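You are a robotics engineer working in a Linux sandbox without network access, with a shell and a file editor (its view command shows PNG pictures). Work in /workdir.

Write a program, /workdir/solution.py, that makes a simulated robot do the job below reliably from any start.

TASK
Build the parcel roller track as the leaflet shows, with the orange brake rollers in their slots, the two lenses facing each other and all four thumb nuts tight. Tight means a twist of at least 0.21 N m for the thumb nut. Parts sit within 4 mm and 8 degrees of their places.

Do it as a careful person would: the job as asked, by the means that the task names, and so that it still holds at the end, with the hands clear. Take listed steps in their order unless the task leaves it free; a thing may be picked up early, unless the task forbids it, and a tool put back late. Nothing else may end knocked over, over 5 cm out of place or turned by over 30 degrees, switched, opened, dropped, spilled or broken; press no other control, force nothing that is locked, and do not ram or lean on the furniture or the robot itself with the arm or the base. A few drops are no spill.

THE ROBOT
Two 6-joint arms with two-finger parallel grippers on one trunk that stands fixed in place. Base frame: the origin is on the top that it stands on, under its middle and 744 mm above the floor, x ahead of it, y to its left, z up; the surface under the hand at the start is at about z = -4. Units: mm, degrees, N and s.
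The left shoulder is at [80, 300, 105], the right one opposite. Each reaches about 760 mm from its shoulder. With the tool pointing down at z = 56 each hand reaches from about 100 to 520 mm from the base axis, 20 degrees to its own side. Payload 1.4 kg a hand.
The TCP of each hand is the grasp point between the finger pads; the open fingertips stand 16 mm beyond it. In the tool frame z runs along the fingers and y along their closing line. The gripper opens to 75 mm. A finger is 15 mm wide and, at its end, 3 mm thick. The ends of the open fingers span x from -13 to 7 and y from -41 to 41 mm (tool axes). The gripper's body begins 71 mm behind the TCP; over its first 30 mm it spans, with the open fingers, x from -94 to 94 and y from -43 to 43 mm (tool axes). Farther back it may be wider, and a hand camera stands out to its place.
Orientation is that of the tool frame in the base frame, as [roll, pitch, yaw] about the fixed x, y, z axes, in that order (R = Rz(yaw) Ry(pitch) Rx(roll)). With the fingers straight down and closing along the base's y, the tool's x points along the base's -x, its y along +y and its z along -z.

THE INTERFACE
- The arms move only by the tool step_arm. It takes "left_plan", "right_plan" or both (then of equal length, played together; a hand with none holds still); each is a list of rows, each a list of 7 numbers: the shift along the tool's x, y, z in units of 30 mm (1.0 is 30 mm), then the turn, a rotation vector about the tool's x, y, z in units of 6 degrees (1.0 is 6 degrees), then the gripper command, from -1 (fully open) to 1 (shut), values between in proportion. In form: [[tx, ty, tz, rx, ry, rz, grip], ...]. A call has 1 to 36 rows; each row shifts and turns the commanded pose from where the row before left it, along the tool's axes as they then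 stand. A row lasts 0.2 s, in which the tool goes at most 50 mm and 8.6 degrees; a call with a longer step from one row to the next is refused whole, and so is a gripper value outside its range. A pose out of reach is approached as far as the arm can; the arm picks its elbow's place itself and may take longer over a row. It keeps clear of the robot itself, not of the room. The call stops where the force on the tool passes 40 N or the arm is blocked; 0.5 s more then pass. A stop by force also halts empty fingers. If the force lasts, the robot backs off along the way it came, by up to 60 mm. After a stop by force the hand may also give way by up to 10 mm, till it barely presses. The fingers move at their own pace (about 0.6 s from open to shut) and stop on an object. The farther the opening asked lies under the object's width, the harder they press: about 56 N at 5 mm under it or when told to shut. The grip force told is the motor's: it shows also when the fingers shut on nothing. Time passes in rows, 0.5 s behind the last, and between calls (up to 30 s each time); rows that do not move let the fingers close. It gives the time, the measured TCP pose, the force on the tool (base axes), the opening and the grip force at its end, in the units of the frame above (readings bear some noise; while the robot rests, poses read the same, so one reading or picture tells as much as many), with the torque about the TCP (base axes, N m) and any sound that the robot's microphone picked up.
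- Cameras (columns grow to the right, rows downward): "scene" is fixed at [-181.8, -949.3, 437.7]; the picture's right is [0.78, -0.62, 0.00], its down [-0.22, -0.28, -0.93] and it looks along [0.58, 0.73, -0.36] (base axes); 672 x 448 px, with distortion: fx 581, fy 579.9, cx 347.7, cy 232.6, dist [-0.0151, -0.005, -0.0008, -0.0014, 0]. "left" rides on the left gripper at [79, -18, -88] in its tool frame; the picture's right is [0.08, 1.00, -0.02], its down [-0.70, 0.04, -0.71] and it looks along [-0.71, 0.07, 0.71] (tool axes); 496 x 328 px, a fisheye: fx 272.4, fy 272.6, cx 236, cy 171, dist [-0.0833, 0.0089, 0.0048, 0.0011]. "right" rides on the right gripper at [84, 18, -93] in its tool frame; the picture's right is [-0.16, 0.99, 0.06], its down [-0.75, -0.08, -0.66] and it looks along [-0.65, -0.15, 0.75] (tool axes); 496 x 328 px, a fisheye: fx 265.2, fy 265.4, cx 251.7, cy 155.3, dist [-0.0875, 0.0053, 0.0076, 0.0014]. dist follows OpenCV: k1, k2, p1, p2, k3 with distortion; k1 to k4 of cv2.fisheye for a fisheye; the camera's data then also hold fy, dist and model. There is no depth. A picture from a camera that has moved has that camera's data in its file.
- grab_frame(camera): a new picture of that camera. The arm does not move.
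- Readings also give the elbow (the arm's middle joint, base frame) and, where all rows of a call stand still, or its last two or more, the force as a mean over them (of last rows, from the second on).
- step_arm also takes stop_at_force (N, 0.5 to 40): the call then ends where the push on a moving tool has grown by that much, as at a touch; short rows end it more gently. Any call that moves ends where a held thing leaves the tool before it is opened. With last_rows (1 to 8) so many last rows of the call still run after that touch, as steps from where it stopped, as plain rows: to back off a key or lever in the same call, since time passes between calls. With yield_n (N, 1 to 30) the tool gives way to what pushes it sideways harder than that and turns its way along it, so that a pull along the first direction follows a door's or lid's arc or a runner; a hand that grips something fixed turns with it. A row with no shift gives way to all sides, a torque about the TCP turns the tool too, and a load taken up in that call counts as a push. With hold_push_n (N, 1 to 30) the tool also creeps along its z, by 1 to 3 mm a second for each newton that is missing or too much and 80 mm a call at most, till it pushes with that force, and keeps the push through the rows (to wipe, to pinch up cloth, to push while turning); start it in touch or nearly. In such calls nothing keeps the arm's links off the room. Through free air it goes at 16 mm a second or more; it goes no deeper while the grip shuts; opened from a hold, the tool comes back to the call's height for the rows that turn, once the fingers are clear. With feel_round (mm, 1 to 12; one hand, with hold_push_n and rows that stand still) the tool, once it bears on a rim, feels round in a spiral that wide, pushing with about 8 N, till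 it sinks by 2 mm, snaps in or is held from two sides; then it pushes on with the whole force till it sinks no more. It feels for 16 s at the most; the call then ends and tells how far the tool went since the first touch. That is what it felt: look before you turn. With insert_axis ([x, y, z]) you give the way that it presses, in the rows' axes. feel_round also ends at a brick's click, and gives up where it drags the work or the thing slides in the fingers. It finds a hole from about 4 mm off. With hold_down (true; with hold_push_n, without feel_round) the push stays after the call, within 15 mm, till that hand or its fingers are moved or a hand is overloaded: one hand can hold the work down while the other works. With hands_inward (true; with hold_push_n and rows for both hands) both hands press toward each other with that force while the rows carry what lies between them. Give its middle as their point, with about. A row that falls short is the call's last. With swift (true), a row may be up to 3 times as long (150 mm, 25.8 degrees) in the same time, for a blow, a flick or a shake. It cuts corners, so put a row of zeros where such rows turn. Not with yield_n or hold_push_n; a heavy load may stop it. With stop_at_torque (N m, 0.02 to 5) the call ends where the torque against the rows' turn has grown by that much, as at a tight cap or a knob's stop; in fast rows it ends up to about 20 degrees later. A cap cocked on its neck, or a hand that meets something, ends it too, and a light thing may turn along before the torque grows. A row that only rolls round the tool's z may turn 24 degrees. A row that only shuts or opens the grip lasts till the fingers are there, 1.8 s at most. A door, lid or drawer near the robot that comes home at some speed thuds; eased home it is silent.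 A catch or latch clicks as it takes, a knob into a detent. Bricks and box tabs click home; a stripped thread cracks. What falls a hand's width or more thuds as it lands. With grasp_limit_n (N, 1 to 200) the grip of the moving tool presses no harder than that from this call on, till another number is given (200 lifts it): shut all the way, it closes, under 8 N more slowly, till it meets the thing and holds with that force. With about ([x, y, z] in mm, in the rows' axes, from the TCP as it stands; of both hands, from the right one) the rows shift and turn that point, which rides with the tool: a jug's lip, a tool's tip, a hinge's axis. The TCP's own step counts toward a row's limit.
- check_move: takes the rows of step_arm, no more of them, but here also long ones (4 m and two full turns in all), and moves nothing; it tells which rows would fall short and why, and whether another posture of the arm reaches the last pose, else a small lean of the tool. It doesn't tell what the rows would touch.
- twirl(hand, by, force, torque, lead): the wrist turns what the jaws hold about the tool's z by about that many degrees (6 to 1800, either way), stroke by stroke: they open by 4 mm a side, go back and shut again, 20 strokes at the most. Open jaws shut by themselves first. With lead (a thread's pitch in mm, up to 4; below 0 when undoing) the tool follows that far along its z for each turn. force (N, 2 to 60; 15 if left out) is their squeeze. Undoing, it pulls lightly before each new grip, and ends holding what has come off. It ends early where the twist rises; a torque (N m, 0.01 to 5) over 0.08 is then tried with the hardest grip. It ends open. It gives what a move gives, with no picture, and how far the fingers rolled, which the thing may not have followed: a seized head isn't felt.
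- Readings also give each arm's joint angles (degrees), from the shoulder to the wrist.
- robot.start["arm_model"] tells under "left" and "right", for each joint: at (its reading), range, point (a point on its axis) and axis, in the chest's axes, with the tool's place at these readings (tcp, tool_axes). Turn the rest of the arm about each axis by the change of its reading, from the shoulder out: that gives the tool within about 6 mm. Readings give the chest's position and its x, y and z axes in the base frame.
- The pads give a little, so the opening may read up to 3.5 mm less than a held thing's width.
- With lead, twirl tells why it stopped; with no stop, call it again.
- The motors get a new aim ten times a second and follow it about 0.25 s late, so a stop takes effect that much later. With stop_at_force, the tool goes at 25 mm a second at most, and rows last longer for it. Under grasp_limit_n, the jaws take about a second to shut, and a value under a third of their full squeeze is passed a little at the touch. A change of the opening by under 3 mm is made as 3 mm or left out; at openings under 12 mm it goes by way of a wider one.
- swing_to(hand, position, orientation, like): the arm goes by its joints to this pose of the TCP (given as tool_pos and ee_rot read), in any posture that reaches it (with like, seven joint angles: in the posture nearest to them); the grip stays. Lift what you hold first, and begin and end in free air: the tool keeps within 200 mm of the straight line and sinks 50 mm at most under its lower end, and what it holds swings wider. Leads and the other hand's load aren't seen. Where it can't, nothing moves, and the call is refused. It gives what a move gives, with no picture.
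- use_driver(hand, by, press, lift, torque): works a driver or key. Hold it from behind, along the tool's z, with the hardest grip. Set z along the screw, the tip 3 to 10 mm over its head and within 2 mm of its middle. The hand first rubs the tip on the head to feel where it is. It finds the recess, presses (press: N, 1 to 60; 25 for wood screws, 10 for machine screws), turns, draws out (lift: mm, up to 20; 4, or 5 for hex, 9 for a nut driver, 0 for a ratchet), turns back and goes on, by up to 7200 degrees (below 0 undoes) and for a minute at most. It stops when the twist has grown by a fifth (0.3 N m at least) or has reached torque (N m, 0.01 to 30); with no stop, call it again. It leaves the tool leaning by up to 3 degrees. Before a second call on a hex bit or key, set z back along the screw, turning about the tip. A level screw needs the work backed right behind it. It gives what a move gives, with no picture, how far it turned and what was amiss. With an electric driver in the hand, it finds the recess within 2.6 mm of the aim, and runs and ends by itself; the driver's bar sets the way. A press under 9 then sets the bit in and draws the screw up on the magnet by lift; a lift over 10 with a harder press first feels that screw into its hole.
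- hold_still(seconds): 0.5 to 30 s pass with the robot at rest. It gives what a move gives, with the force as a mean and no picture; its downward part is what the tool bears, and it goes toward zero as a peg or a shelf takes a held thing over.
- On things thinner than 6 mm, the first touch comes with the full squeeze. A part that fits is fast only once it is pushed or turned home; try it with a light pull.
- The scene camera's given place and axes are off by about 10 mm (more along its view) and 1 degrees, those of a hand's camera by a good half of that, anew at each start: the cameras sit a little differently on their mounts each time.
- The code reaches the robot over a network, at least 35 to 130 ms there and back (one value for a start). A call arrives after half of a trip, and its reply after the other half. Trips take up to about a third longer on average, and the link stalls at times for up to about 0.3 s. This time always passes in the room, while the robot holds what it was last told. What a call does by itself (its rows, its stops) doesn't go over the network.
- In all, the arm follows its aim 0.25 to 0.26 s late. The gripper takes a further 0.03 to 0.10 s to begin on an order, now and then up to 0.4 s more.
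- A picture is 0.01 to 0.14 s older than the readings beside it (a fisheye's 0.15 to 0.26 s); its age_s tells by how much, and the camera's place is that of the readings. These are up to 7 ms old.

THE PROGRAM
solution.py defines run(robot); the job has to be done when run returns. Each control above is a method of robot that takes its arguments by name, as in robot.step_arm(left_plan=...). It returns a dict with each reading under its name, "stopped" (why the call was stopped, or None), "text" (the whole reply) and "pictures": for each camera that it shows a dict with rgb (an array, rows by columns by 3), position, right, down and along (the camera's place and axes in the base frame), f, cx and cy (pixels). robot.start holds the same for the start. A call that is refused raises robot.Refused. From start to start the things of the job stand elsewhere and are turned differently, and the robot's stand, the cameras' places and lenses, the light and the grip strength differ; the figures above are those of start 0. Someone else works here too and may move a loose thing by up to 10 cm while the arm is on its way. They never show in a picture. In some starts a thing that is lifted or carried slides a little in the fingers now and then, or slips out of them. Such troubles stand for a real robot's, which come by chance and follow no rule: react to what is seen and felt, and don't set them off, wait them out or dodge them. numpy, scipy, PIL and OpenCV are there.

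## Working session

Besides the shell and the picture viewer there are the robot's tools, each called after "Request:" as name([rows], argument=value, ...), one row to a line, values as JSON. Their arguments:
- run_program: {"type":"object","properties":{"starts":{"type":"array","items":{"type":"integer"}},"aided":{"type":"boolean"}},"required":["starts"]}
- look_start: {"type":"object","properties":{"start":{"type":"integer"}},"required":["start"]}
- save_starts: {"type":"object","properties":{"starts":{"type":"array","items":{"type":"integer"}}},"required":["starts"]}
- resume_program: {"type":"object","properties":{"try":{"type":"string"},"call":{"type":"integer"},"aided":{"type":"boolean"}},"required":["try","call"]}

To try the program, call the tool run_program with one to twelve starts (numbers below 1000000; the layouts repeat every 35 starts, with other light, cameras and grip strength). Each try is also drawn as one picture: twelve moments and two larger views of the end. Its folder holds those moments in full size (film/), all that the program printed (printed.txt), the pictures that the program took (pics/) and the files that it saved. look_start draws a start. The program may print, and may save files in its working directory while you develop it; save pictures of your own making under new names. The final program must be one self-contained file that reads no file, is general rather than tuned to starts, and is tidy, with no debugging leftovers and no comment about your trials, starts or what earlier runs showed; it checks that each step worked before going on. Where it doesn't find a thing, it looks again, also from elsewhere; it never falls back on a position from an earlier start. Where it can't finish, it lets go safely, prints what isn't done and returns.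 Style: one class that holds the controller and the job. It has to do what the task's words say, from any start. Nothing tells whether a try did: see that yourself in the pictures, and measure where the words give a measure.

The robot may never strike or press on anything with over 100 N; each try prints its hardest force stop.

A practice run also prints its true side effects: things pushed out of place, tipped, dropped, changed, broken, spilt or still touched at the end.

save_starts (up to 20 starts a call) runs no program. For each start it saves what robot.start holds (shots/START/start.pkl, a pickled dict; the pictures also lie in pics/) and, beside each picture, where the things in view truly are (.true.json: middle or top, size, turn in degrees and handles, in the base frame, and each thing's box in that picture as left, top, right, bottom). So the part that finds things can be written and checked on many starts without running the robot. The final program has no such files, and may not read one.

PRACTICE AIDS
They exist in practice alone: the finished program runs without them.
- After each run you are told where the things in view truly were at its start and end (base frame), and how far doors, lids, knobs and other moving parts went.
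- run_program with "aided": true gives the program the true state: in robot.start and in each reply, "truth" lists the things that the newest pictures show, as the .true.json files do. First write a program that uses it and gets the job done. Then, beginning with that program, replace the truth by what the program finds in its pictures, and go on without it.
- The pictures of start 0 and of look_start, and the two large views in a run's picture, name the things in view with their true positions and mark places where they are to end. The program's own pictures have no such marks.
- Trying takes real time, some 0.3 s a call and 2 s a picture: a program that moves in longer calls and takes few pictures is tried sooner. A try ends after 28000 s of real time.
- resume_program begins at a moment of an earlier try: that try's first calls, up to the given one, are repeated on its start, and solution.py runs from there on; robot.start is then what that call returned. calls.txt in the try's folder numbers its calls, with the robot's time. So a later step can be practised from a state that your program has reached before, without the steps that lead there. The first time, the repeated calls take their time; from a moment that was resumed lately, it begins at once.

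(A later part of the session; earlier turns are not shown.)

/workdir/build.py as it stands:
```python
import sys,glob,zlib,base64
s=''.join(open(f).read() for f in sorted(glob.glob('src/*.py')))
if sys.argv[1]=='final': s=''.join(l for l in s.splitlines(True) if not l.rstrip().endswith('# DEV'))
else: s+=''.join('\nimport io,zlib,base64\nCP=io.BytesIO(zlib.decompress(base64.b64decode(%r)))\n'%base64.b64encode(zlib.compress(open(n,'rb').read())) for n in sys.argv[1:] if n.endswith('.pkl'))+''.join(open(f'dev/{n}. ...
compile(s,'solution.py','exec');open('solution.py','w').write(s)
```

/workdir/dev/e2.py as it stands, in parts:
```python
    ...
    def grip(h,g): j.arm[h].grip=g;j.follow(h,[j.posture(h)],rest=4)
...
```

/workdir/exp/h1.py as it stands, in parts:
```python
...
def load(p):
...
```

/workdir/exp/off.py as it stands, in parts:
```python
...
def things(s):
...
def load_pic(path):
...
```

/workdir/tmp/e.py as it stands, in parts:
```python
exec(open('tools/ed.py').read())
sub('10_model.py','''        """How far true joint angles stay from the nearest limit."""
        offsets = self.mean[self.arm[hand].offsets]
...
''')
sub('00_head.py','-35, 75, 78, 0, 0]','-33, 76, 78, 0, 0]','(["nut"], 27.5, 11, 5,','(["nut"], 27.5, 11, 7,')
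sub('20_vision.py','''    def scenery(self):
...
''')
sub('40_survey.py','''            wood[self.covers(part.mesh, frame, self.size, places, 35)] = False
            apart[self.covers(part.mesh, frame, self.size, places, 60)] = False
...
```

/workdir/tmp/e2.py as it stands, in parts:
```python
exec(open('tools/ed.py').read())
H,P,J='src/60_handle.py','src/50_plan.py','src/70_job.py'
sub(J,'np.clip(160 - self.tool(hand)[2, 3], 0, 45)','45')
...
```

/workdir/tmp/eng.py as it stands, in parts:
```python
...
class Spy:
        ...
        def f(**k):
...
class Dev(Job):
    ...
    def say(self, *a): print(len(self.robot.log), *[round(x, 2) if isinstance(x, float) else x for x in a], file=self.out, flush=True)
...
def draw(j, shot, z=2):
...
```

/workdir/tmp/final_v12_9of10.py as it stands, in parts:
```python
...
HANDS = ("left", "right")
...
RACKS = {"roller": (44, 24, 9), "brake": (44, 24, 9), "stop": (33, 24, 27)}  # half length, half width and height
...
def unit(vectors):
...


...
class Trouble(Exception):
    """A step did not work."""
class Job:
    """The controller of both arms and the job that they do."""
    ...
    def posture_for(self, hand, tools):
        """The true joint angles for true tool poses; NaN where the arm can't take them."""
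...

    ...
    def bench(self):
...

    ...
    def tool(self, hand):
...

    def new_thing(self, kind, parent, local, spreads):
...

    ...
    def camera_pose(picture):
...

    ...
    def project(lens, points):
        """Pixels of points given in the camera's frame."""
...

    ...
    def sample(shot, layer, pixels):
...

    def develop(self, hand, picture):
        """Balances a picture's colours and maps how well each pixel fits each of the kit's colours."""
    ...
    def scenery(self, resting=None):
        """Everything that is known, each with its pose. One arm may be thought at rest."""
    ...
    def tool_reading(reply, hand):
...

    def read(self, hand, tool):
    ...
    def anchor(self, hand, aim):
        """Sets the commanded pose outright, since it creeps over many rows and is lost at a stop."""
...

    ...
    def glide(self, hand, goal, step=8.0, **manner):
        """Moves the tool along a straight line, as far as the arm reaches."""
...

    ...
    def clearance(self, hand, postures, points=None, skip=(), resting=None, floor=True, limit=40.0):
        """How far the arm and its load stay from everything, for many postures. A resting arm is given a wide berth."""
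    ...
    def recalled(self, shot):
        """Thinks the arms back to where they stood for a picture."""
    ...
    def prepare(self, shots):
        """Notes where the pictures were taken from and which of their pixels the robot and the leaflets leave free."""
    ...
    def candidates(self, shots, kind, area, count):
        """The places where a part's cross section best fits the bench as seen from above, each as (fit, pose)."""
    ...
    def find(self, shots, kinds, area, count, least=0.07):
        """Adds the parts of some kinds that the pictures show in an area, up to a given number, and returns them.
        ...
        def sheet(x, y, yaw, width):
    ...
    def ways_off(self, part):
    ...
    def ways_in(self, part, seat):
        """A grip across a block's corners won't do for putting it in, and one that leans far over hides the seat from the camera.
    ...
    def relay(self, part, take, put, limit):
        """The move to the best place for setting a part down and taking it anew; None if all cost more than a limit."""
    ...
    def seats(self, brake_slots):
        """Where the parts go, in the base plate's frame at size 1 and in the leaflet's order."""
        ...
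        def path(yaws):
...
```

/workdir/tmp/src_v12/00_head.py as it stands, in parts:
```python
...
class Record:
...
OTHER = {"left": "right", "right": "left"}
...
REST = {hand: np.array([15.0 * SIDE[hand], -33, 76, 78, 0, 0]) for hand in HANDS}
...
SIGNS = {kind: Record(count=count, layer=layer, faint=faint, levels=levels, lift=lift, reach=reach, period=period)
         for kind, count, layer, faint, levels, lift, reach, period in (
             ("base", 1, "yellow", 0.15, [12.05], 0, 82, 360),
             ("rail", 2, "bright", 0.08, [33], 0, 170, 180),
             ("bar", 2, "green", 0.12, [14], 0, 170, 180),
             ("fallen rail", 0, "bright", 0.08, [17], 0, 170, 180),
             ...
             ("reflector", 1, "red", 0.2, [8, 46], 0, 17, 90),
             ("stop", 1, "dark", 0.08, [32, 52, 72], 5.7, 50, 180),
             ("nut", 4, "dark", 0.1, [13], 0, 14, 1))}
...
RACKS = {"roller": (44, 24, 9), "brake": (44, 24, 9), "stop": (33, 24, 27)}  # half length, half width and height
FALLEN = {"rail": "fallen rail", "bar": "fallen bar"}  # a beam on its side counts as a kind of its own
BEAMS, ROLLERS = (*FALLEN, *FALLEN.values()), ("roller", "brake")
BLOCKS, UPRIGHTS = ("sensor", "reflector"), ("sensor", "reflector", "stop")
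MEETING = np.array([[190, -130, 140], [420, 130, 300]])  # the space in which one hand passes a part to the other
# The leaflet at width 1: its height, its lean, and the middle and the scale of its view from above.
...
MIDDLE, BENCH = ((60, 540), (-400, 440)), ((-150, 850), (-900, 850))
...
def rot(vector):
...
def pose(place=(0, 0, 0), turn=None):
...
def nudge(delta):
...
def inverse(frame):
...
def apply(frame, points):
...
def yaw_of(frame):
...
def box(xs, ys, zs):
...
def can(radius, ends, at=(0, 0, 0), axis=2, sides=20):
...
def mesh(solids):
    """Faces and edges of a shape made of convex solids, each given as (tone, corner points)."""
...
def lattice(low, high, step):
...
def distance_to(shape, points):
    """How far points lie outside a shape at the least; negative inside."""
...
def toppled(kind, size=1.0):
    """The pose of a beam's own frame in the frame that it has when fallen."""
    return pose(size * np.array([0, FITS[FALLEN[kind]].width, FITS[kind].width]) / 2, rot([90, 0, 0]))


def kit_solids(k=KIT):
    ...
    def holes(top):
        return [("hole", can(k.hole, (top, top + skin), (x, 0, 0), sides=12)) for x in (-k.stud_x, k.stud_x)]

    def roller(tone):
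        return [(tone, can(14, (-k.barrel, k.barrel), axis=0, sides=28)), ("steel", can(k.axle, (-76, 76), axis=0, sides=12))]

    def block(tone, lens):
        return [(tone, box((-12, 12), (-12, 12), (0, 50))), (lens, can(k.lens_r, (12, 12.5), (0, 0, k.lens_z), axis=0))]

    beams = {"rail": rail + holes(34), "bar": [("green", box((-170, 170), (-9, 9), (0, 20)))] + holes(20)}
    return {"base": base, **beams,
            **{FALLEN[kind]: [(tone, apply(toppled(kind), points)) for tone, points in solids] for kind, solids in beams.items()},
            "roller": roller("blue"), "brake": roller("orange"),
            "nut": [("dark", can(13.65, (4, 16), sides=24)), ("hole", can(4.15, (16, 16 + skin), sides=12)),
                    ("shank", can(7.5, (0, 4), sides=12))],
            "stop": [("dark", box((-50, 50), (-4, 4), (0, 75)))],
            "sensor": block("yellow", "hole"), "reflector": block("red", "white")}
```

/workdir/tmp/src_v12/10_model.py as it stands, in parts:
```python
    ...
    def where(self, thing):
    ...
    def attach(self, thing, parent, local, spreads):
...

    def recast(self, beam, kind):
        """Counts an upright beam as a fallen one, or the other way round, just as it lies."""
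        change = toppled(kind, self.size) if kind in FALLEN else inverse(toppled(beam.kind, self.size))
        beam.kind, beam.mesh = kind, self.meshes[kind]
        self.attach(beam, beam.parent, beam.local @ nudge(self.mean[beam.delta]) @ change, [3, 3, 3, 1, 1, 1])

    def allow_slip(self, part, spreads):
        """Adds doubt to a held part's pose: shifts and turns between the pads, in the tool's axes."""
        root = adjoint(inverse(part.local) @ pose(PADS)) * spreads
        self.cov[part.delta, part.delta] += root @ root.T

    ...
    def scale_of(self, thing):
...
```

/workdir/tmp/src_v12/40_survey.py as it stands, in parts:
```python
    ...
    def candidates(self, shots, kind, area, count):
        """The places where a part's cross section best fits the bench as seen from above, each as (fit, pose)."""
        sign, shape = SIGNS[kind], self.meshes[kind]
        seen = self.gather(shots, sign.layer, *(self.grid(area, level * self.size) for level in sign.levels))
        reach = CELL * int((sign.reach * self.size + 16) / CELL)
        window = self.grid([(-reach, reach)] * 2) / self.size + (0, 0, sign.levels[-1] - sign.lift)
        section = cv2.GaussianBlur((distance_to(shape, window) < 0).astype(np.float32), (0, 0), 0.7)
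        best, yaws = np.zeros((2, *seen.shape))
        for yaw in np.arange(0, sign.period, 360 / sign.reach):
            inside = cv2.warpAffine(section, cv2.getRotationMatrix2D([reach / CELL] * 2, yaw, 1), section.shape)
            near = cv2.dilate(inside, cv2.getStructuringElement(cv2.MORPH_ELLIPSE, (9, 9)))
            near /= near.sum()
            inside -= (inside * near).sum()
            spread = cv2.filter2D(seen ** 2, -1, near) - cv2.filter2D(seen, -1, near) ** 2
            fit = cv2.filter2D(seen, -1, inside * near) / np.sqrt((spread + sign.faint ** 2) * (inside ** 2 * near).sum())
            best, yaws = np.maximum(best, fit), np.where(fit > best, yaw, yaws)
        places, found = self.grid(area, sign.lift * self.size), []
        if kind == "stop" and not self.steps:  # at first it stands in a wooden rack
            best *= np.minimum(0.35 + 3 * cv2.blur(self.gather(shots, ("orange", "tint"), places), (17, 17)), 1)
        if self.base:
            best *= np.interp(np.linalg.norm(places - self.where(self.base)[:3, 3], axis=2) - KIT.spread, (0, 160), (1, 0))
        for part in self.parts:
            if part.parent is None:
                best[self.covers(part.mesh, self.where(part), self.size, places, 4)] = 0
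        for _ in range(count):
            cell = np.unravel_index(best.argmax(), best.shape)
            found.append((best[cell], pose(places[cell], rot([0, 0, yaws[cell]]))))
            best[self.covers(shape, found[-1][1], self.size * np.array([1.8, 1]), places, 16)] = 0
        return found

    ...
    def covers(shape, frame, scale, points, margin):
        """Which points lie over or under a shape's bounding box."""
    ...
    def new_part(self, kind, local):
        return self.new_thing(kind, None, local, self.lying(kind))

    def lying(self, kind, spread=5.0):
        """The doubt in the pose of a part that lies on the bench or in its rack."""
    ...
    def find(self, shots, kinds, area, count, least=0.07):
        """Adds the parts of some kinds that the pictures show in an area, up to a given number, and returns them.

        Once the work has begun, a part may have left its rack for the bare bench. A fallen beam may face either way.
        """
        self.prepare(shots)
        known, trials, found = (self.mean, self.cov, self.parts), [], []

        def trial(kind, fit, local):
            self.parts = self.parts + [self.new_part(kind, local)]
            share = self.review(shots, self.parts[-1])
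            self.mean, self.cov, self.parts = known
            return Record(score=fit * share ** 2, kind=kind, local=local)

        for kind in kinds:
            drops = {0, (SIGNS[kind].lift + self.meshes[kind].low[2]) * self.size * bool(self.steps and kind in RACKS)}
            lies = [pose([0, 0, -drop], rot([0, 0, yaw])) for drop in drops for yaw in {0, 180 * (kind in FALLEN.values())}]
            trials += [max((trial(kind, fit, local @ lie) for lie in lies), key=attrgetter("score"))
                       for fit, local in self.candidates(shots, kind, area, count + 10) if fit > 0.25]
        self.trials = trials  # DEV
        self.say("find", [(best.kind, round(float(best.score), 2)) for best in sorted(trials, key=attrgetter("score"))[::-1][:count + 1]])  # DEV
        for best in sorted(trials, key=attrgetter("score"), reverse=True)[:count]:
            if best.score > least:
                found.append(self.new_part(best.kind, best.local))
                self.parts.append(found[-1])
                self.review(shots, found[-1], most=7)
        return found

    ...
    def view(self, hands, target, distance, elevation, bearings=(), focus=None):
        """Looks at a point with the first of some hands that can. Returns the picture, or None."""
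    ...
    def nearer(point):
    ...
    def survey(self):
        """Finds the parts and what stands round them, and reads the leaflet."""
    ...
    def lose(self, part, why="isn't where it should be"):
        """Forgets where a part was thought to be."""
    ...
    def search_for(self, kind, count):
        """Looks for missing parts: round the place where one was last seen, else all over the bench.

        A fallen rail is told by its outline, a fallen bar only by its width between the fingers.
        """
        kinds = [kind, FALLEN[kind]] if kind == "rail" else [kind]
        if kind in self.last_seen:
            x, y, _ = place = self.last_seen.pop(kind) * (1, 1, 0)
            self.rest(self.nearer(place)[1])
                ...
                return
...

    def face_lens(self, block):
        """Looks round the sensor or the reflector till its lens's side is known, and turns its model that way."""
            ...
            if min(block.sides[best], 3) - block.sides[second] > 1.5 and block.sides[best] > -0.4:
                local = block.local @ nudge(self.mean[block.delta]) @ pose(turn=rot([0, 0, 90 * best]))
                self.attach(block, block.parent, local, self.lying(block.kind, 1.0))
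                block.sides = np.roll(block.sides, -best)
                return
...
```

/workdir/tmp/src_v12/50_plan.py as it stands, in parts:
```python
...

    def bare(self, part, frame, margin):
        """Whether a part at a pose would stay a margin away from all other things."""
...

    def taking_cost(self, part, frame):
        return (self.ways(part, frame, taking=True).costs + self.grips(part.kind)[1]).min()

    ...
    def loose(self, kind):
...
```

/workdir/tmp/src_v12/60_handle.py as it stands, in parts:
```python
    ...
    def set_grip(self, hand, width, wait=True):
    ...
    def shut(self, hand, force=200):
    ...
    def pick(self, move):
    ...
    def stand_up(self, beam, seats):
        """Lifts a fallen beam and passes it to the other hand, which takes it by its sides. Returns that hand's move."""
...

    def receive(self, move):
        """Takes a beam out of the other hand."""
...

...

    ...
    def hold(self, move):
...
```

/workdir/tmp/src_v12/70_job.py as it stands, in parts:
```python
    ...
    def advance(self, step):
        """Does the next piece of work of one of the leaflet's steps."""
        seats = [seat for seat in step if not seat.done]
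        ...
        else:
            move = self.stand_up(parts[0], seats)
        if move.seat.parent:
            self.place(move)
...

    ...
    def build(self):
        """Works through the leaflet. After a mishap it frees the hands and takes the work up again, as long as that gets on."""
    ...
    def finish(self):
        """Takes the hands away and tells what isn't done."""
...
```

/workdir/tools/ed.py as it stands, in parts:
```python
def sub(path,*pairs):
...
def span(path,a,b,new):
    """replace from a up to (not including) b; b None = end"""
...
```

```bash
cd /workdir; echo "UNTIL=('bar',);TMAX=1000" > dev/u_bar.py; python3 build.py part u_bar; cat dev/topple.py dev/drop.py | head -50
```

```text
def main(j):
    place = Job.place; j.survey(); j.steps = [j.steps[0], j.steps[3]]; hit = set(); R = np.random.default_rng(int(j.size * 1e4))
    def place2(self, move):
        n = sum(s.done for s in sum(self.steps, []))
        if n not in hit:
            hit.add(n); h = move.hand; F = self.where(move.part); H = self.hold(move); F[2, 3] = self.bench + 22
            for s in R.permutation([-1, 1]):
                T = F @ pose(turn=rot([s * (36 if move.part.kind == 'rail' else 50), 0, 0])) @ inverse(H); q = self.posture_for(h, T)
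                if np.isfinite(q[0]) and self.clearance(h, q[None])[0] > 6:
                    self.glide(h, T); self.set_grip(h, 44); self.glide(h, T @ pose([0, 0, -45])); print(len(self.robot.log), 'TIPPED', move.part.kind); self.shut(h); break
        place(self, move)
    Job.place = place2
    j.build(); j.finish()
WHEN = [0.05, None, 0.4, None, 0.65, None, 0.25, None, 0.9, None]
def main(j):
    j.restore(CP); travel = Job.travel; place = Job.place; todo = list(WHEN); now = [None]
    def place2(self, move):
        if not todo: raise SystemError
        now[0] = todo.pop(0); place(self, move)
    def travel2(self, hand, goal, path=None):
        if self.arm[hand].held and now[0]:
            path = self.route(hand, goal); k = max(int(now[0] * len(path)), 2); now[0] = None
            travel(self, hand, path[k], path[:k + 1]); print(len(self.robot.log), 'DROP', self.arm[hand].held.kind, self.where(self.arm[hand].held)[:3, 3])
            self.set_grip(hand, self.arm[hand].width + 8); self.shut(hand); path = None
        travel(self, hand, goal, path)
    Job.place, Job.travel = place2, travel2
    try: j.build()
    except SystemError: pass
    j.finish()
```

Request:
run_program(starts=[824], aided=true)

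```text
start 824: the program ran to its end; ended at 809 s after 451 calls; force stops 0; side effects: none; picture: runs/057_start824/film.png
truly, at the start (base frame, mm): track base middle [250.0, -1.0, 36.0], turned -86.0 degrees; slotted rail middle [372.0, 173.0, 13.0], turned -90.0 degrees; guide bar middle [426.0, 227.0, 6.0], turned -88.0 degrees; slotted rail middle [406.0, -243.0, 13.0], turned -85.0 degrees; guide bar middle [455.0, -218.0, 6.0], turned -83.0 degrees; roller middle [244.0, 430.0, 16.0], turned -83.0 degrees; roller middle [227.0, -421.0, 16.0], turned -91.0 degrees; roller middle [259.0, 316.0, 16.0], turned -83.0 degrees; roller middle [231.0, -248.0, 16.0], turned -91.0 degrees; brake roller middle [266.0, 259.0, 16.0], turned -83.0 degrees; roller middle [229.0, -363.0, 16.0], turned -91.0 degrees; brake roller middle [252.0, 373.0, 16.0], turned -83.0 degrees; roller middle [230.0, -306.0, 16.0], turned -91.0 degrees; end stop middle [255.0, -505.0, 39.0], turned 80.0 degrees; light sensor middle [538.0, 395.0, 21.0], turned 168.0 degrees; reflector middle [369.0, 435.0, 21.0], turned 110.0 degrees
truly, at the end (base frame, mm): track base middle [250.0, -1.0, 36.0], turned -86.0 degrees; slotted rail middle [182.0, -6.0, 26.0], turned -86.0 degrees; guide bar middle [426.0, 227.0, 6.0], turned -88.0 degrees; slotted rail middle [318.0, 4.0, 26.0], turned -86.0 degrees; guide bar middle [455.0, -218.0, 6.0], turned -83.0 degrees; roller middle [244.0, 87.0, 34.0], turned -86.0 degrees; roller middle [259.0, -126.0, 34.0], turned -86.0 degrees; roller middle [243.0, 124.0, 34.0], turned -86.0 degrees; roller middle [248.0, 53.0, 34.0], turned -86.0 degrees; brake roller middle [258.0, -89.0, 34.0], turned -86.0 degrees;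 roller middle [249.0, 17.0, 34.0], turned -86.0 degrees; brake roller middle [252.0, -18.0, 34.0], turned -86.0 degrees; roller middle [255.0, -54.0, 34.0], turned -86.0 degrees; end stop middle [255.0, -505.0, 39.0], turned 80.0 degrees; light sensor middle [538.0, 395.0, 21.0], turned 168.0 degrees; reflector middle [369.0, 435.0, 21.0], turned 110.0 degrees
Not done: bar, bar, nut, nut, nut, nut, reflector, sensor, stop
```

```bash
cd /workdir; python3 - <<'E'
exec(open('tools/ed.py').read())
sub('00_head.py','''             ("stop", 1, "dark",''','''             ("fallen sensor", 0, "yellow", 0.2, [4, 22], 0, 28, 180),
             ("fallen reflector", 0, "red", 0.2, [4, 22], 0, 28, 180),
             ("stop", 1, "dark",''',
'''FALLEN = {"rail": "fallen rail", "bar": "fallen bar"}  # a beam on its side counts as a kind of its own
BEAMS, ROLLERS = (*FALLEN, *FALLEN.values()), ("roller", "brake")
BLOCKS, UPRIGHTS = ("sensor", "reflector"), ("sensor", "reflector", "stop")
''','''BEAMS, ROLLERS = ("rail", "bar", "fallen rail", "fallen bar"), ("roller", "brake")
BLOCKS, UPRIGHTS = ("sensor", "reflector"), ("sensor", "reflector", "stop")
FALLEN = {kind: "fallen " + kind for kind in ("rail", "bar", *BLOCKS)}  # a part on its side counts as a kind of its own
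''',
'''    """The pose of a beam's own frame in the frame that it has when fallen."""
''','''    """The pose of a part's own frame in the frame that it has when fallen."""
    if kind in BLOCKS:
        return pose(size * np.array([-25, 0, 12]), rot([0, 90, 0]))
''',
'''    beams = {"rail": rail + holes(34), "bar": [("green", box((-170, 170), (-9, 9), (0, 20)))] + holes(20)}
    return {"base": base, **beams,
            **{FALLEN[kind]: [(tone, apply(toppled(kind), points)) for tone, points in solids] for kind, solids in beams.items()},
            "roller": roller("blue"), "brake": roller("orange"),
            "nut": [("dark", can(13.65, (4, 16), sides=24)), ("hole", can(4.15, (16, 16 + skin), sides=12)),
                    ("shank", can(7.5, (0, 4), sides=12))],
            "stop": [("dark", box((-50, 50), (-4, 4), (0, 75)))],
            "sensor": block("yellow", "hole"), "reflector": block("red", "white")}
''','''    solids = {"base": base, "rail": rail + holes(34), "bar": [("green", box((-170, 170), (-9, 9), (0, 20)))] + holes(20),
              "roller": roller("blue"), "brake": roller("orange"),
              "nut": [("dark", can(13.65, (4, 16), sides=24)), ("hole", can(4.15, (16, 16 + skin), sides=12)),
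                      ("shank", can(7.5, (0, 4), sides=12))],
              "stop": [("dark", box((-50, 50), (-4, 4), (0, 75)))],
              "sensor": block("yellow", "hole"), "reflector": block("red", "white")}
    return solids | {FALLEN[kind]: [(tone, apply(toppled(kind), points)) for tone, points in solids[kind]] for kind in FALLEN}
''')
span('10_model.py','    def recast(','    def allow_slip(','''    def recast(self, part, kind):
        """Counts an upright part as a fallen one, or the other way round, just as it lies."""
        change = toppled(kind, self.size) if kind in FALLEN else inverse(toppled(part.kind, self.size))
        part.kind, part.mesh = kind, self.meshes[kind]
        self.attach(part, part.parent, part.local @ nudge(self.mean[part.delta]) @ change, [3, 3, 3, 1, 1, 1])

''')
span('50_plan.py','    def bare(','    def taking_cost(','''    def distances(self, points, skip=None):
        """About how far points lie from the nearest thing."""
        return np.min([distance_to(thing.mesh, apply(inverse(place), points) / self.scale_of(thing))
                       for thing, place in self.scenery() if thing is not skip], 0)

    def bare(self, part, frame, margin):
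        """Whether a part at a pose would stay a margin away from all other things."""
        return self.distances(apply(frame, self.size * lattice(part.mesh.low, part.mesh.high, 20)), part).min() > margin

''')
E
cat > exp/f60.py <<'E'
exec(open('exp/h1.py').read().split("def one")[0])
def shots_of(j,run,a,b):
    out=[]
    for p in sorted(glob.glob(f'runs/{run}/pics/*.png'),key=lambda p:int(os.path.basename(p).split('_')[0])):
        n,h=os.path.basename(p)[:-4].split('_')
        if a<=int(n)<=b:
            pic=load_pic(p);j.arm[h].width=2;j.arm[OTHER[h]].joints=REST[OTHER[h]];j.read(h,j.camera_pose(pic)@inverse(j.arm[h].camera.local));out.append(j.develop(h,pic));out[-1].n=n
    return out
def show(j,S,cols=3,z=1.2):
    ims=[];F=j.furniture;j.furniture=[]
    for s in S:
        with j.recalled(s): ims.append(draw(j,s,z)[::-1,::-1].copy())
    sheet(ims,cols);j.furniture=F
E
OMP_NUM_THREADS=1 python3 - <<'E'
exec(open('exp/f60.py').read())
j=load(glob.glob('runs/057_start824/cp_*_bar.pkl')[0]);b=min(j.loose('bar'),key=lambda p:j.where(p)[1,3]);j.parts.remove(b)
S=shots_of(j,'056_start824',510,516);W=shots_of(j,'056_start824',521,600)[:24];j.prepare(S+W)
for name,sh,area in (('near',S,[(60,720),(-430,230)]),('sweep',W,BENCH)):
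  for lv in (14,30,45,60):
    SIGNS['bar'].levels=[lv]
    print(name,lv,[(round(float(f),2),l[:2,3],round(yaw_of(l))) for f,l in j.candidates(sh,'bar',area,3)])
j=load('runs/055_start790/cp_1166_reflector.pkl');j.parts.remove(j.loose('reflector')[0])
S=shots_of(j,'055_start790',1246,1253);f=j.find(S,['reflector','fallen reflector'],[(-100,560),(170,830)],1);print(j.where(f[0])[:3,3],yaw_of(j.where(f[0])))
S+=shots_of(j,'055_start790',1258,1292);j.prepare(S);ims=[]
for s in S:
    p=j.project(s.lens,apply(inverse(s.camera)@j.where(f[0]),[0,0,12]))
    if 10<p[0]<486 and 10<p[1]<318: Z=5;ims.append(cv2.warpAffine(np.clip(s.layers['rgb'][...,::-1]*1.5,0,255).astype(np.uint8),np.array([[Z,0,150-Z*p[0]],[0,Z,150-Z*p[1]]]),(300,300),flags=cv2.INTER_CUBIC))
sheet(ims,len(ims))
E
```

```text
near 14 [(0.53, array([ 417.5, -102.5]), 148), (0.31, array([372.5, -45. ]), 138), (0.14, array([ 642.5, -210. ]), 161)]
near 30 [(nan, array([  60., -430.]), 0), (nan, array([  60., -405.]), 0), (nan, array([  60., -380.]), 0)]
near 45 [(nan, array([  60., -430.]), 0), (nan, array([  60., -405.]), 0), (nan, array([  60., -380.]), 0)]
near 60 [(nan, array([  60., -430.]), 0), (nan, array([  60., -405.]), 0), (nan, array([  60., -380.]), 0)]
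sweep 14 [(0.65, array([417.5, -92.5]), 144), (0.41, array([422.5, 400. ]), 91), (0.4, array([430. ,  52.5]), 91)]
sweep 30 [(nan, array([-150., -900.]), 0), (nan, array([-150., -875.]), 0), (nan, array([-150., -850.]), 0)]
sweep 45 [(nan, array([-150., -900.]), 0), (nan, array([-150., -875.]), 0), (nan, array([-150., -850.]), 0)]
sweep 60 [(nan, array([-150., -900.]), 0), (nan, array([-150., -875.]), 0), (nan, array([-150., -850.]), 0)]
0 find [('fallen reflector', 0.72), ('reflector', 0.05)]
[121.53 616.45  -4.83] 98.20060952632168tmp/eng.py:1069: RuntimeWarning: invalid value encountered in divide
  near /= near.sum()
```

View /workdir/tmp/a.png

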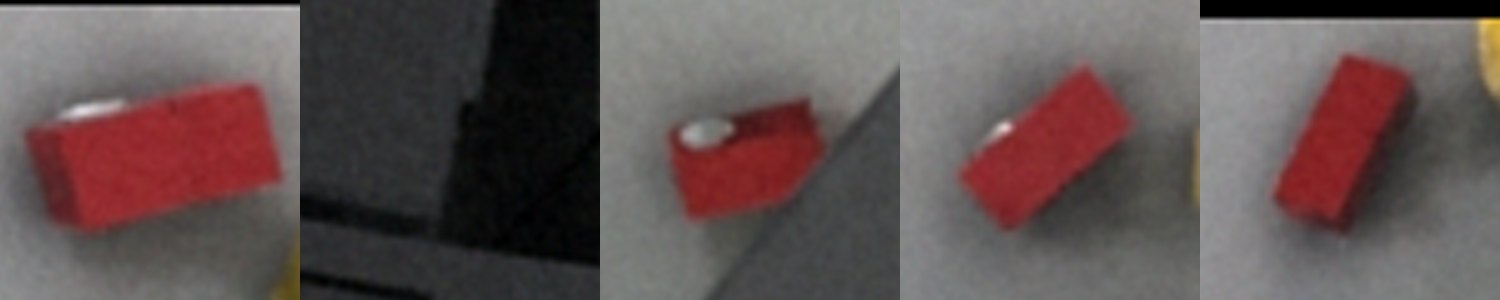

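```bash
cd /workdir; python3 - <<'E'
exec(open('tools/ed.py').read())
sub('40_survey.py','''        for part in self.parts:
            if part.parent is None:
                best[self.covers(part.mesh, self.where(part), self.size, places, 4)] = 0
''','''        on_track = self.steps and kind in (*BEAMS, *ROLLERS)  # these show even where they have dropped on it
        for part in self.parts:
            if SIGNS[part.kind].layer == sign.layer or part.parent is None and not (on_track and part is self.base):
                best[self.covers(part.mesh, self.where(part), self.size, places, 4)] = 0
''',
'''        return self.new_thing(kind, None, local, self.lying(kind))
''','''        return self.new_thing(kind, None, local, np.add(self.lying(kind), self.propped(kind, local) * np.array([3, 3, 4, 5, 1.5, 1])))

    @staticmethod
    def propped(kind, local):
        """Whether a loose part at a pose lies on something other than the bench or its rack."""
        return local[2, 3] > SIGNS[kind].lift + 4

    def dropped(self, kind, local):
        """Where a part comes to rest from over a level pose: pitched so that its middle lies lowest on what is under it."""
        shape, levels, slopes = self.meshes[kind], np.arange(60.0), np.linspace(-0.4, 0.4, 161)
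        xs = self.size * np.linspace(shape.low[0], shape.high[0], 40)
        solid = self.distances(apply(pose([0, 0, -local[2, 3]]) @ local, box(xs, [0], levels))).reshape(len(xs), -1) < 0
        middles = ((solid * levels).max(1) - np.outer(slopes, xs)).max(1)
        pitch = np.degrees(np.arctan(slopes[middles.argmin()]))
        return pose([*local[:2, 3], middles.min() - shape.low[2] * self.size], local[:3, :3] @ rot([0, -pitch, 0]))
''',
'''        Once the work has begun, a part may have left its rack for the bare bench. A fallen beam may face either way.
''','''        Once the work has begun, a part may have dropped anywhere. A fallen part may face either way.
''',
'''        for kind in kinds:
            drops = {0, (SIGNS[kind].lift + self.meshes[kind].low[2]) * self.size * bool(self.steps and kind in RACKS)}
            lies = [pose([0, 0, -drop], rot([0, 0, yaw])) for drop in drops for yaw in {0, 180 * (kind in FALLEN.values())}]
            trials += [max((trial(kind, fit, local @ lie) for lie in lies), key=attrgetter("score"))
''','''        def lies(kind, local):
            both = [local, self.dropped(kind, local) if self.steps else local]
            return [lie @ pose(turn=rot([0, 0, yaw])) for lie in both[:1 + (abs(both[1][2, 3] - local[2, 3]) > 3)]
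                    for yaw in {0, 180 * (kind in FALLEN.values())}]

        for kind in kinds:
            trials += [max((trial(kind, fit, lie) for lie in lies(kind, local)), key=attrgetter("score"))
''',
'''        A fallen rail is told by its outline, a fallen bar only by its width between the fingers.
        """
        kinds = [kind, FALLEN[kind]] if kind == "rail" else [kind]
''','''        A fallen rail or block is told by its outline, a fallen bar only by its width between the fingers.
        """
        kinds = [kind, FALLEN[kind]] if kind in ("rail", *BLOCKS) else [kind]
''',
'''    def face_lens(self, block):''','''    def find_foot(self, block):
        """Looks at an end of a fallen block and turns its model the right way round: the foot has a dark socket."""
        for distance in (170, 170, 220, 220, 270, 270):
            middle, heading = apply(self.where(block), [0, 0, 12]), yaw_of(self.where(block))
            if (shot := self.view(self.nearer(middle), middle, distance, 35, [heading, heading + 180], block)) and block.share:
                frame = inverse(self.where(self.arm[shot.hand].camera)) @ self.where(block)
                facing = unit(inverse(frame)[:3, 3])[0]
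                face = self.size * box([25 * np.sign(facing)], (-8.5, 0, 8.5), (3.5, 12, 20.5))
                light = self.sample(shot, "light", self.project(shot.lens, apply(frame, face))[None])[0]
                self.say("foot", block.share, facing, light - np.median(light))  # DEV
                if abs(facing) > 0.5:
                    if (light[4] < np.median(light) - 0.15) == (facing > 0):
                        self.turn_model(block, 180)
                    return
        self.lose(block, "can't be seen from either end")

    def turn_model(self, part, yaw):
        local = part.local @ nudge(self.mean[part.delta]) @ pose(turn=rot([0, 0, yaw]))
        self.attach(part, None, local, self.lying(part.kind, 1.0))

    def face_lens(self, block):''',
'''                local = block.local @ nudge(self.mean[block.delta]) @ pose(turn=rot([0, 0, 90 * best]))
                self.attach(block, block.parent, local, self.lying(block.kind, 1.0))
''','''                self.turn_model(block, 90 * best)
''')
sub('60_handle.py','''    def receive(self, move):''','''    def tip_up(self, block, seat):
        """Lifts a fallen block with the fingers aslant, so that they can stand it on a bare place. Returns that move."""
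        self.find_foot(block)
        self.recast(block, seat.kind)
        try:
            if not (move := self.relay(block, self.ways_off(block), self.ways_in(block, seat), np.inf)):
                raise Trouble(f"the {seat.kind} can't be stood up")
            self.say("== tip", seat.kind, move.hand, move.cost, move.grip[:3, 2], self.where(block)[:2, 3], move.seat.local[:2, 3])  # DEV
            self.pick(move)
        finally:
            if block.parent is None:
                self.recast(block, FALLEN[seat.kind])
        return move

    def receive(self, move):''')
sub('70_job.py','''        """Does the next piece of work of one of the leaflet's steps."""''','''        """Does the next piece of work of one of the leaflet's steps. What has dropped on the track is taken first."""''',
'''        if kind in BLOCKS:
            self.face_lens(parts[0])
        if upright := [part for part in parts if part.kind == kind]:
''','''        parts = [part for part in parts if self.propped(part.kind, part.local)] or parts
        if upright := [part for part in parts if part.kind == kind]:
            if kind in BLOCKS:
                self.face_lens(upright[0])
''','''        else:
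            move = self.stand_up(''','''        elif kind in BLOCKS:
            move = self.tip_up(parts[0], seats[0])
        else:
            move = self.stand_up(''')
E
cat > dev/tipb.py <<'E'
def main(j):
    place = Job.place; j.survey(); j.steps = [j.steps[5][:2]]; hit = set(); R = np.random.default_rng(int(j.size * 1e4))
    def place2(self, move):
        if move.part.kind not in hit:
            hit.add(move.part.kind); h = move.hand; F = self.where(move.part); H = self.hold(move); F[2, 3] = self.bench + 22
            for a in R.permutation([0, 90, 180, 270]):
                T = F @ pose(turn=rot(rot([0, 0, a]) @ [40, 0, 0])) @ inverse(H); q = self.posture_for(h, T)
                if np.isfinite(q[0]) and self.clearance(h, q[None])[0] > 5:
                    self.glide(h, T); self.set_grip(h, 60); self.glide(h, T @ pose([0, 0, -55])); self.say('TIPPED', move.part.kind, a); self.shut(h); break
        place(self, move)
    Job.place = place2
    j.build(); j.finish()
E
OMP_NUM_THREADS=1 python3 - <<'E'
exec(open('exp/f60.py').read())
ims=[]
for rng,area in (((510,516),[(60,720),(-430,230)]),((521,600),BENCH)):
  for seed in range(3):
    j=load(glob.glob('runs/057_start824/cp_*_bar.pkl')[0]);b=min(j.loose('bar'),key=lambda p:j.where(p)[1,3]);j.parts.remove(b);j.random=np.random.default_rng(seed)
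    S=shots_of(j,'056_start824',*rng)[:24];t=time.time();f=j.find(S,['bar'],area,1)[0];F=j.where(f)
    print(apply(F,[0,0,10]),Rotation.from_matrix(F[:3,:3]).as_euler('xyz',degrees=True),f.local[:3,3],time.time()-t)
    if rng[0]==510 and seed==0: show(j,S)
E
```

```text
0 find [('bar', 0.25), ('bar', 0.09)]
[416.48 -98.45  31.58] [ -4.4  -10.05 146.61] [ 417.5  -102.5    24.34] 1.7103686332702637
0 find [('bar', 0.24), ('bar', 0.08)]
[416.51 -98.69  31.83] [ -4.49 -10.08 146.62] [ 417.5  -102.5    24.34] 1.6927695274353027
0 find [('bar', 0.24), ('bar', 0.09)]
[416.32 -98.39  31.78] [ -4.36 -10.07 146.66] [ 417.5  -102.5    24.34] 1.6075191497802734
0 find [('bar', 0.31), ('bar', 0.04)]
[416.1  -96.82  30.82] [ -3.5  -10.16 146.33] [417.5  -92.5   25.18] 5.5487377643585205
0 find [('bar', 0.28), ('bar', 0.05)]
[415.75 -96.8   31.44] [ -3.14 -10.11 146.32] [417.5  -92.5   25.18] 5.389829635620117
0 find [('bar', 0.32), ('bar', 0.05)]
[416.02 -96.77  30.9 ] [ -3.44 -10.18 146.34] [417.5  -92.5   25.18] 5.655844688415527
```

View /workdir/tmp/a.png

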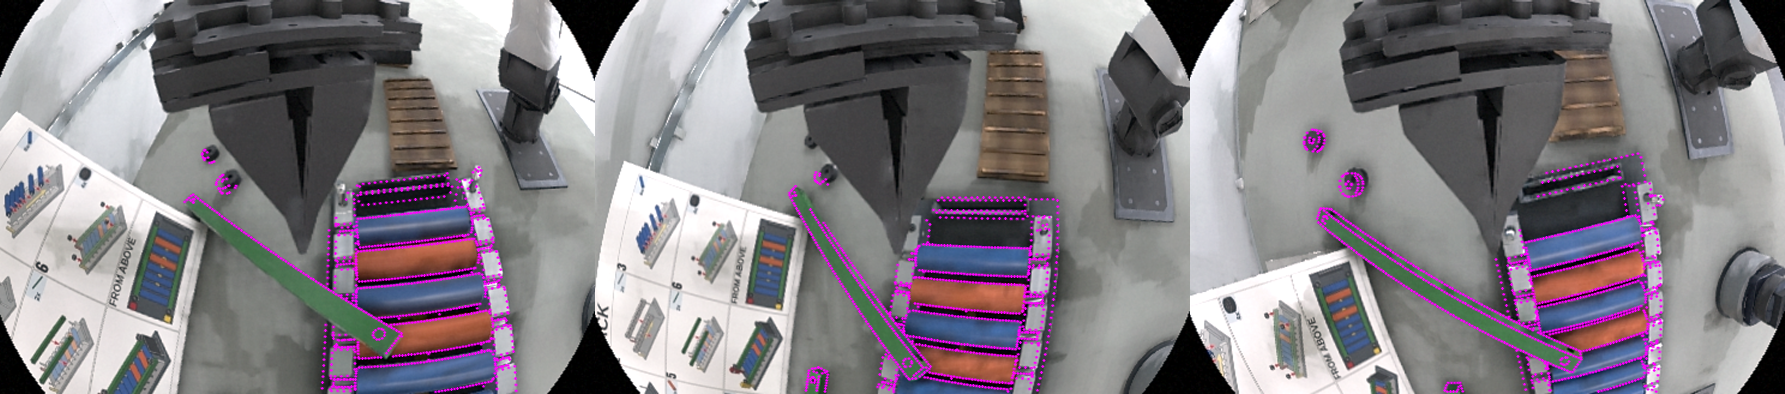

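```bash
cd /workdir; python3 - <<'E'
exec(open('tools/ed.py').read())
span('40_survey.py','        def lies(kind, local):','        for kind in kinds:','''        def lies(kind, local):
            turns = [pose(turn=rot([0, 0, yaw])) for yaw in {0, 180 * (kind in FALLEN.values())}]
            return [lie @ turn for lie in ([local, self.dropped(kind, local)] if self.steps else [local]) for turn in turns]

''')
E
cat > dev/r824.py <<'E'
_restore = Dev.restore
def restore(j, p):
    _restore(j, p)
    for h in HANDS:
        T = j.tool_reading(j.robot.start, h); j.arm[h].width = j.robot.start[h + '_width']; j.read(h, T); j.anchor(h, T)
    j.arm['right'].grip = 1.0
    b = min(j.loose('bar'), key=lambda p: j.where(p)[1, 3]); j.parts.remove(b); j.last_seen['bar'] = j.tool('right')[:3, 3]
Dev.restore = restore
E
python3 build.py part u_nut r824 runs/057_start824/cp_*_bar.pkl
```

```text
(no output)
```

Request:
resume_program(try="056_start824", call=462)

```text
start 824: the program ran to its end; ended at 1022 s after 119 calls; force stops 0; side effects: none; picture: runs/058_start824/film.png
truly, at the start (base frame, mm): track base middle [250.0, -1.0, 36.0], turned -86.0 degrees; slotted rail middle [372.0, 173.0, 13.0], turned -90.0 degrees; guide bar middle [426.0, 227.0, 6.0], turned -88.0 degrees; slotted rail middle [406.0, -243.0, 13.0], turned -85.0 degrees; guide bar middle [455.0, -218.0, 6.0], turned -83.0 degrees; roller middle [244.0, 430.0, 16.0], turned -83.0 degrees; roller middle [227.0, -421.0, 16.0], turned -91.0 degrees; roller middle [259.0, 316.0, 16.0], turned -83.0 degrees; roller middle [231.0, -248.0, 16.0], turned -91.0 degrees; brake roller middle [266.0, 259.0, 16.0], turned -83.0 degrees; roller middle [229.0, -363.0, 16.0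], turned -91.0 degrees; brake roller middle [252.0, 373.0, 16.0], turned -83.0 degrees; roller middle [230.0, -306.0, 16.0], turned -91.0 degrees; end stop middle [255.0, -505.0, 39.0], turned 80.0 degrees; light sensor middle [538.0, 395.0, 21.0], turned 168.0 degrees; reflector middle [369.0, 435.0, 21.0], turned 110.0 degrees
truly, at the end (base frame, mm): track base middle [250.0, -1.0, 36.0], turned -86.0 degrees; slotted rail middle [181.0, -6.0, 26.0], turned -86.0 degrees; guide bar middle [181.0, -6.0, 53.0], turned -86.0 degrees; slotted rail middle [319.0, 4.0, 26.0], turned -86.0 degrees; guide bar middle [319.0, 5.0, 53.0], turned -86.0 degrees; roller middle [246.0, 89.0, 34.0], turned -86.0 degrees; roller middle [247.0, 53.0, 34.0], turned -86.0 degrees; roller middle [242.0, 124.0, 34.0], turned -86.0 degrees; roller middle [260.0, -125.0, 34.0], turned -86.0 degrees; brake roller middle [258.0, -89.0, 34.0], turned -86.0 degrees; roller middle [247.0, 17.0, 34.0], turned -86.0 degrees; brake roller middle [251.0, -18.0, 34.0], turned -86.0 degrees; roller middle [256.0, -53.0, 34.0], turned -86.0 degrees; end stop middle [255.0, -505.0, 39.0], turned 80.0 degrees; light sensor middle [538.0, 395.0, 21.0], turned 168.0 degrees; reflector middle [369.0, 435.0, 21.0], turned 110.0 degrees
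Mishap: the bar lies on its side
Not done: nut, nut, nut, nut, reflector, sensor, stop
```

```bash
cd /workdir; grep -v " sd " runs/058_*/say.txt | cut -c1-170 | head -50; python3 build.py tipb
```

```text
11 find [('bar', 0.33)]
11 == bar right 3.31 [ 0.1   0.   -0.99] [-1.05  0.   22.78] [415.67 -95.66] to [  0. -69.] True t 835.8
18 at grip 0.91 [-0.18 -0.01 -0.57 -0.64 -0.41  0.12]
19 width 19.1 17.78
19 TROUBLE the bar lies on its side
29 at grip 0.93 [-0.36  0.33 -0.34  0.99  0.45 -0.03]
30 width 19.1 19.75
32 held 1.0 [-0.22  0.27 -0.47 -0.02  0.64  0.09]
32 == pass bar left 7.27 [ 0.21  0.   -0.98] [-2.08  0.   22.62] (np.float64(29.420481670409515), np.float64(45.275593989243134), 221) [ 17.21  -4.55 104.57  44.19 -29.68
34 meet [-51.95 -13.66 122.16  11.78   6.33 -60.54] [40.]
38 offered 0.92 [-2.57  0.98  2.22 -0.73  0.63  0.25]
40 offered 0.97 [-3.66  0.78  1.59 -1.22  0.49  0.27]
43 at grip 0.82 [-5.4   0.62  0.22 -1.27  0.64  0.21] [ 0.7  -0.37 -0.27 -0.68  0.74 -2.15]
44 width 17.4 17.77
56 slide -7 10.02 10.02
75 after 0 0.98 [-0.03  0.65  0.05 -0.21  0.01  0.06] base [0.07 3.04 0.   0.   0.   1.51]
75 == bar left 3.31 [ 0.  0. -1.] [-0.    0.   22.84] [426.   227.01] to [  0. -69.] True t 949.3
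84 at grip 0.89 [-0.41  0.1  -0.94  0.08  0.06 -0.05]
85 width 17.1 17.77
87 held 1.0 [-0.05 -0.08 -0.07  0.01  0.22 -0.09]
95 slide 0 10.27 3.53
115 after 0 0.85 [ 0.01 -0.46 -0.33  0.9  -0.    0.08] base [0.44 2.36 0.   0.   0.   1.48]
119 real 205.73 cpu 17.92
```

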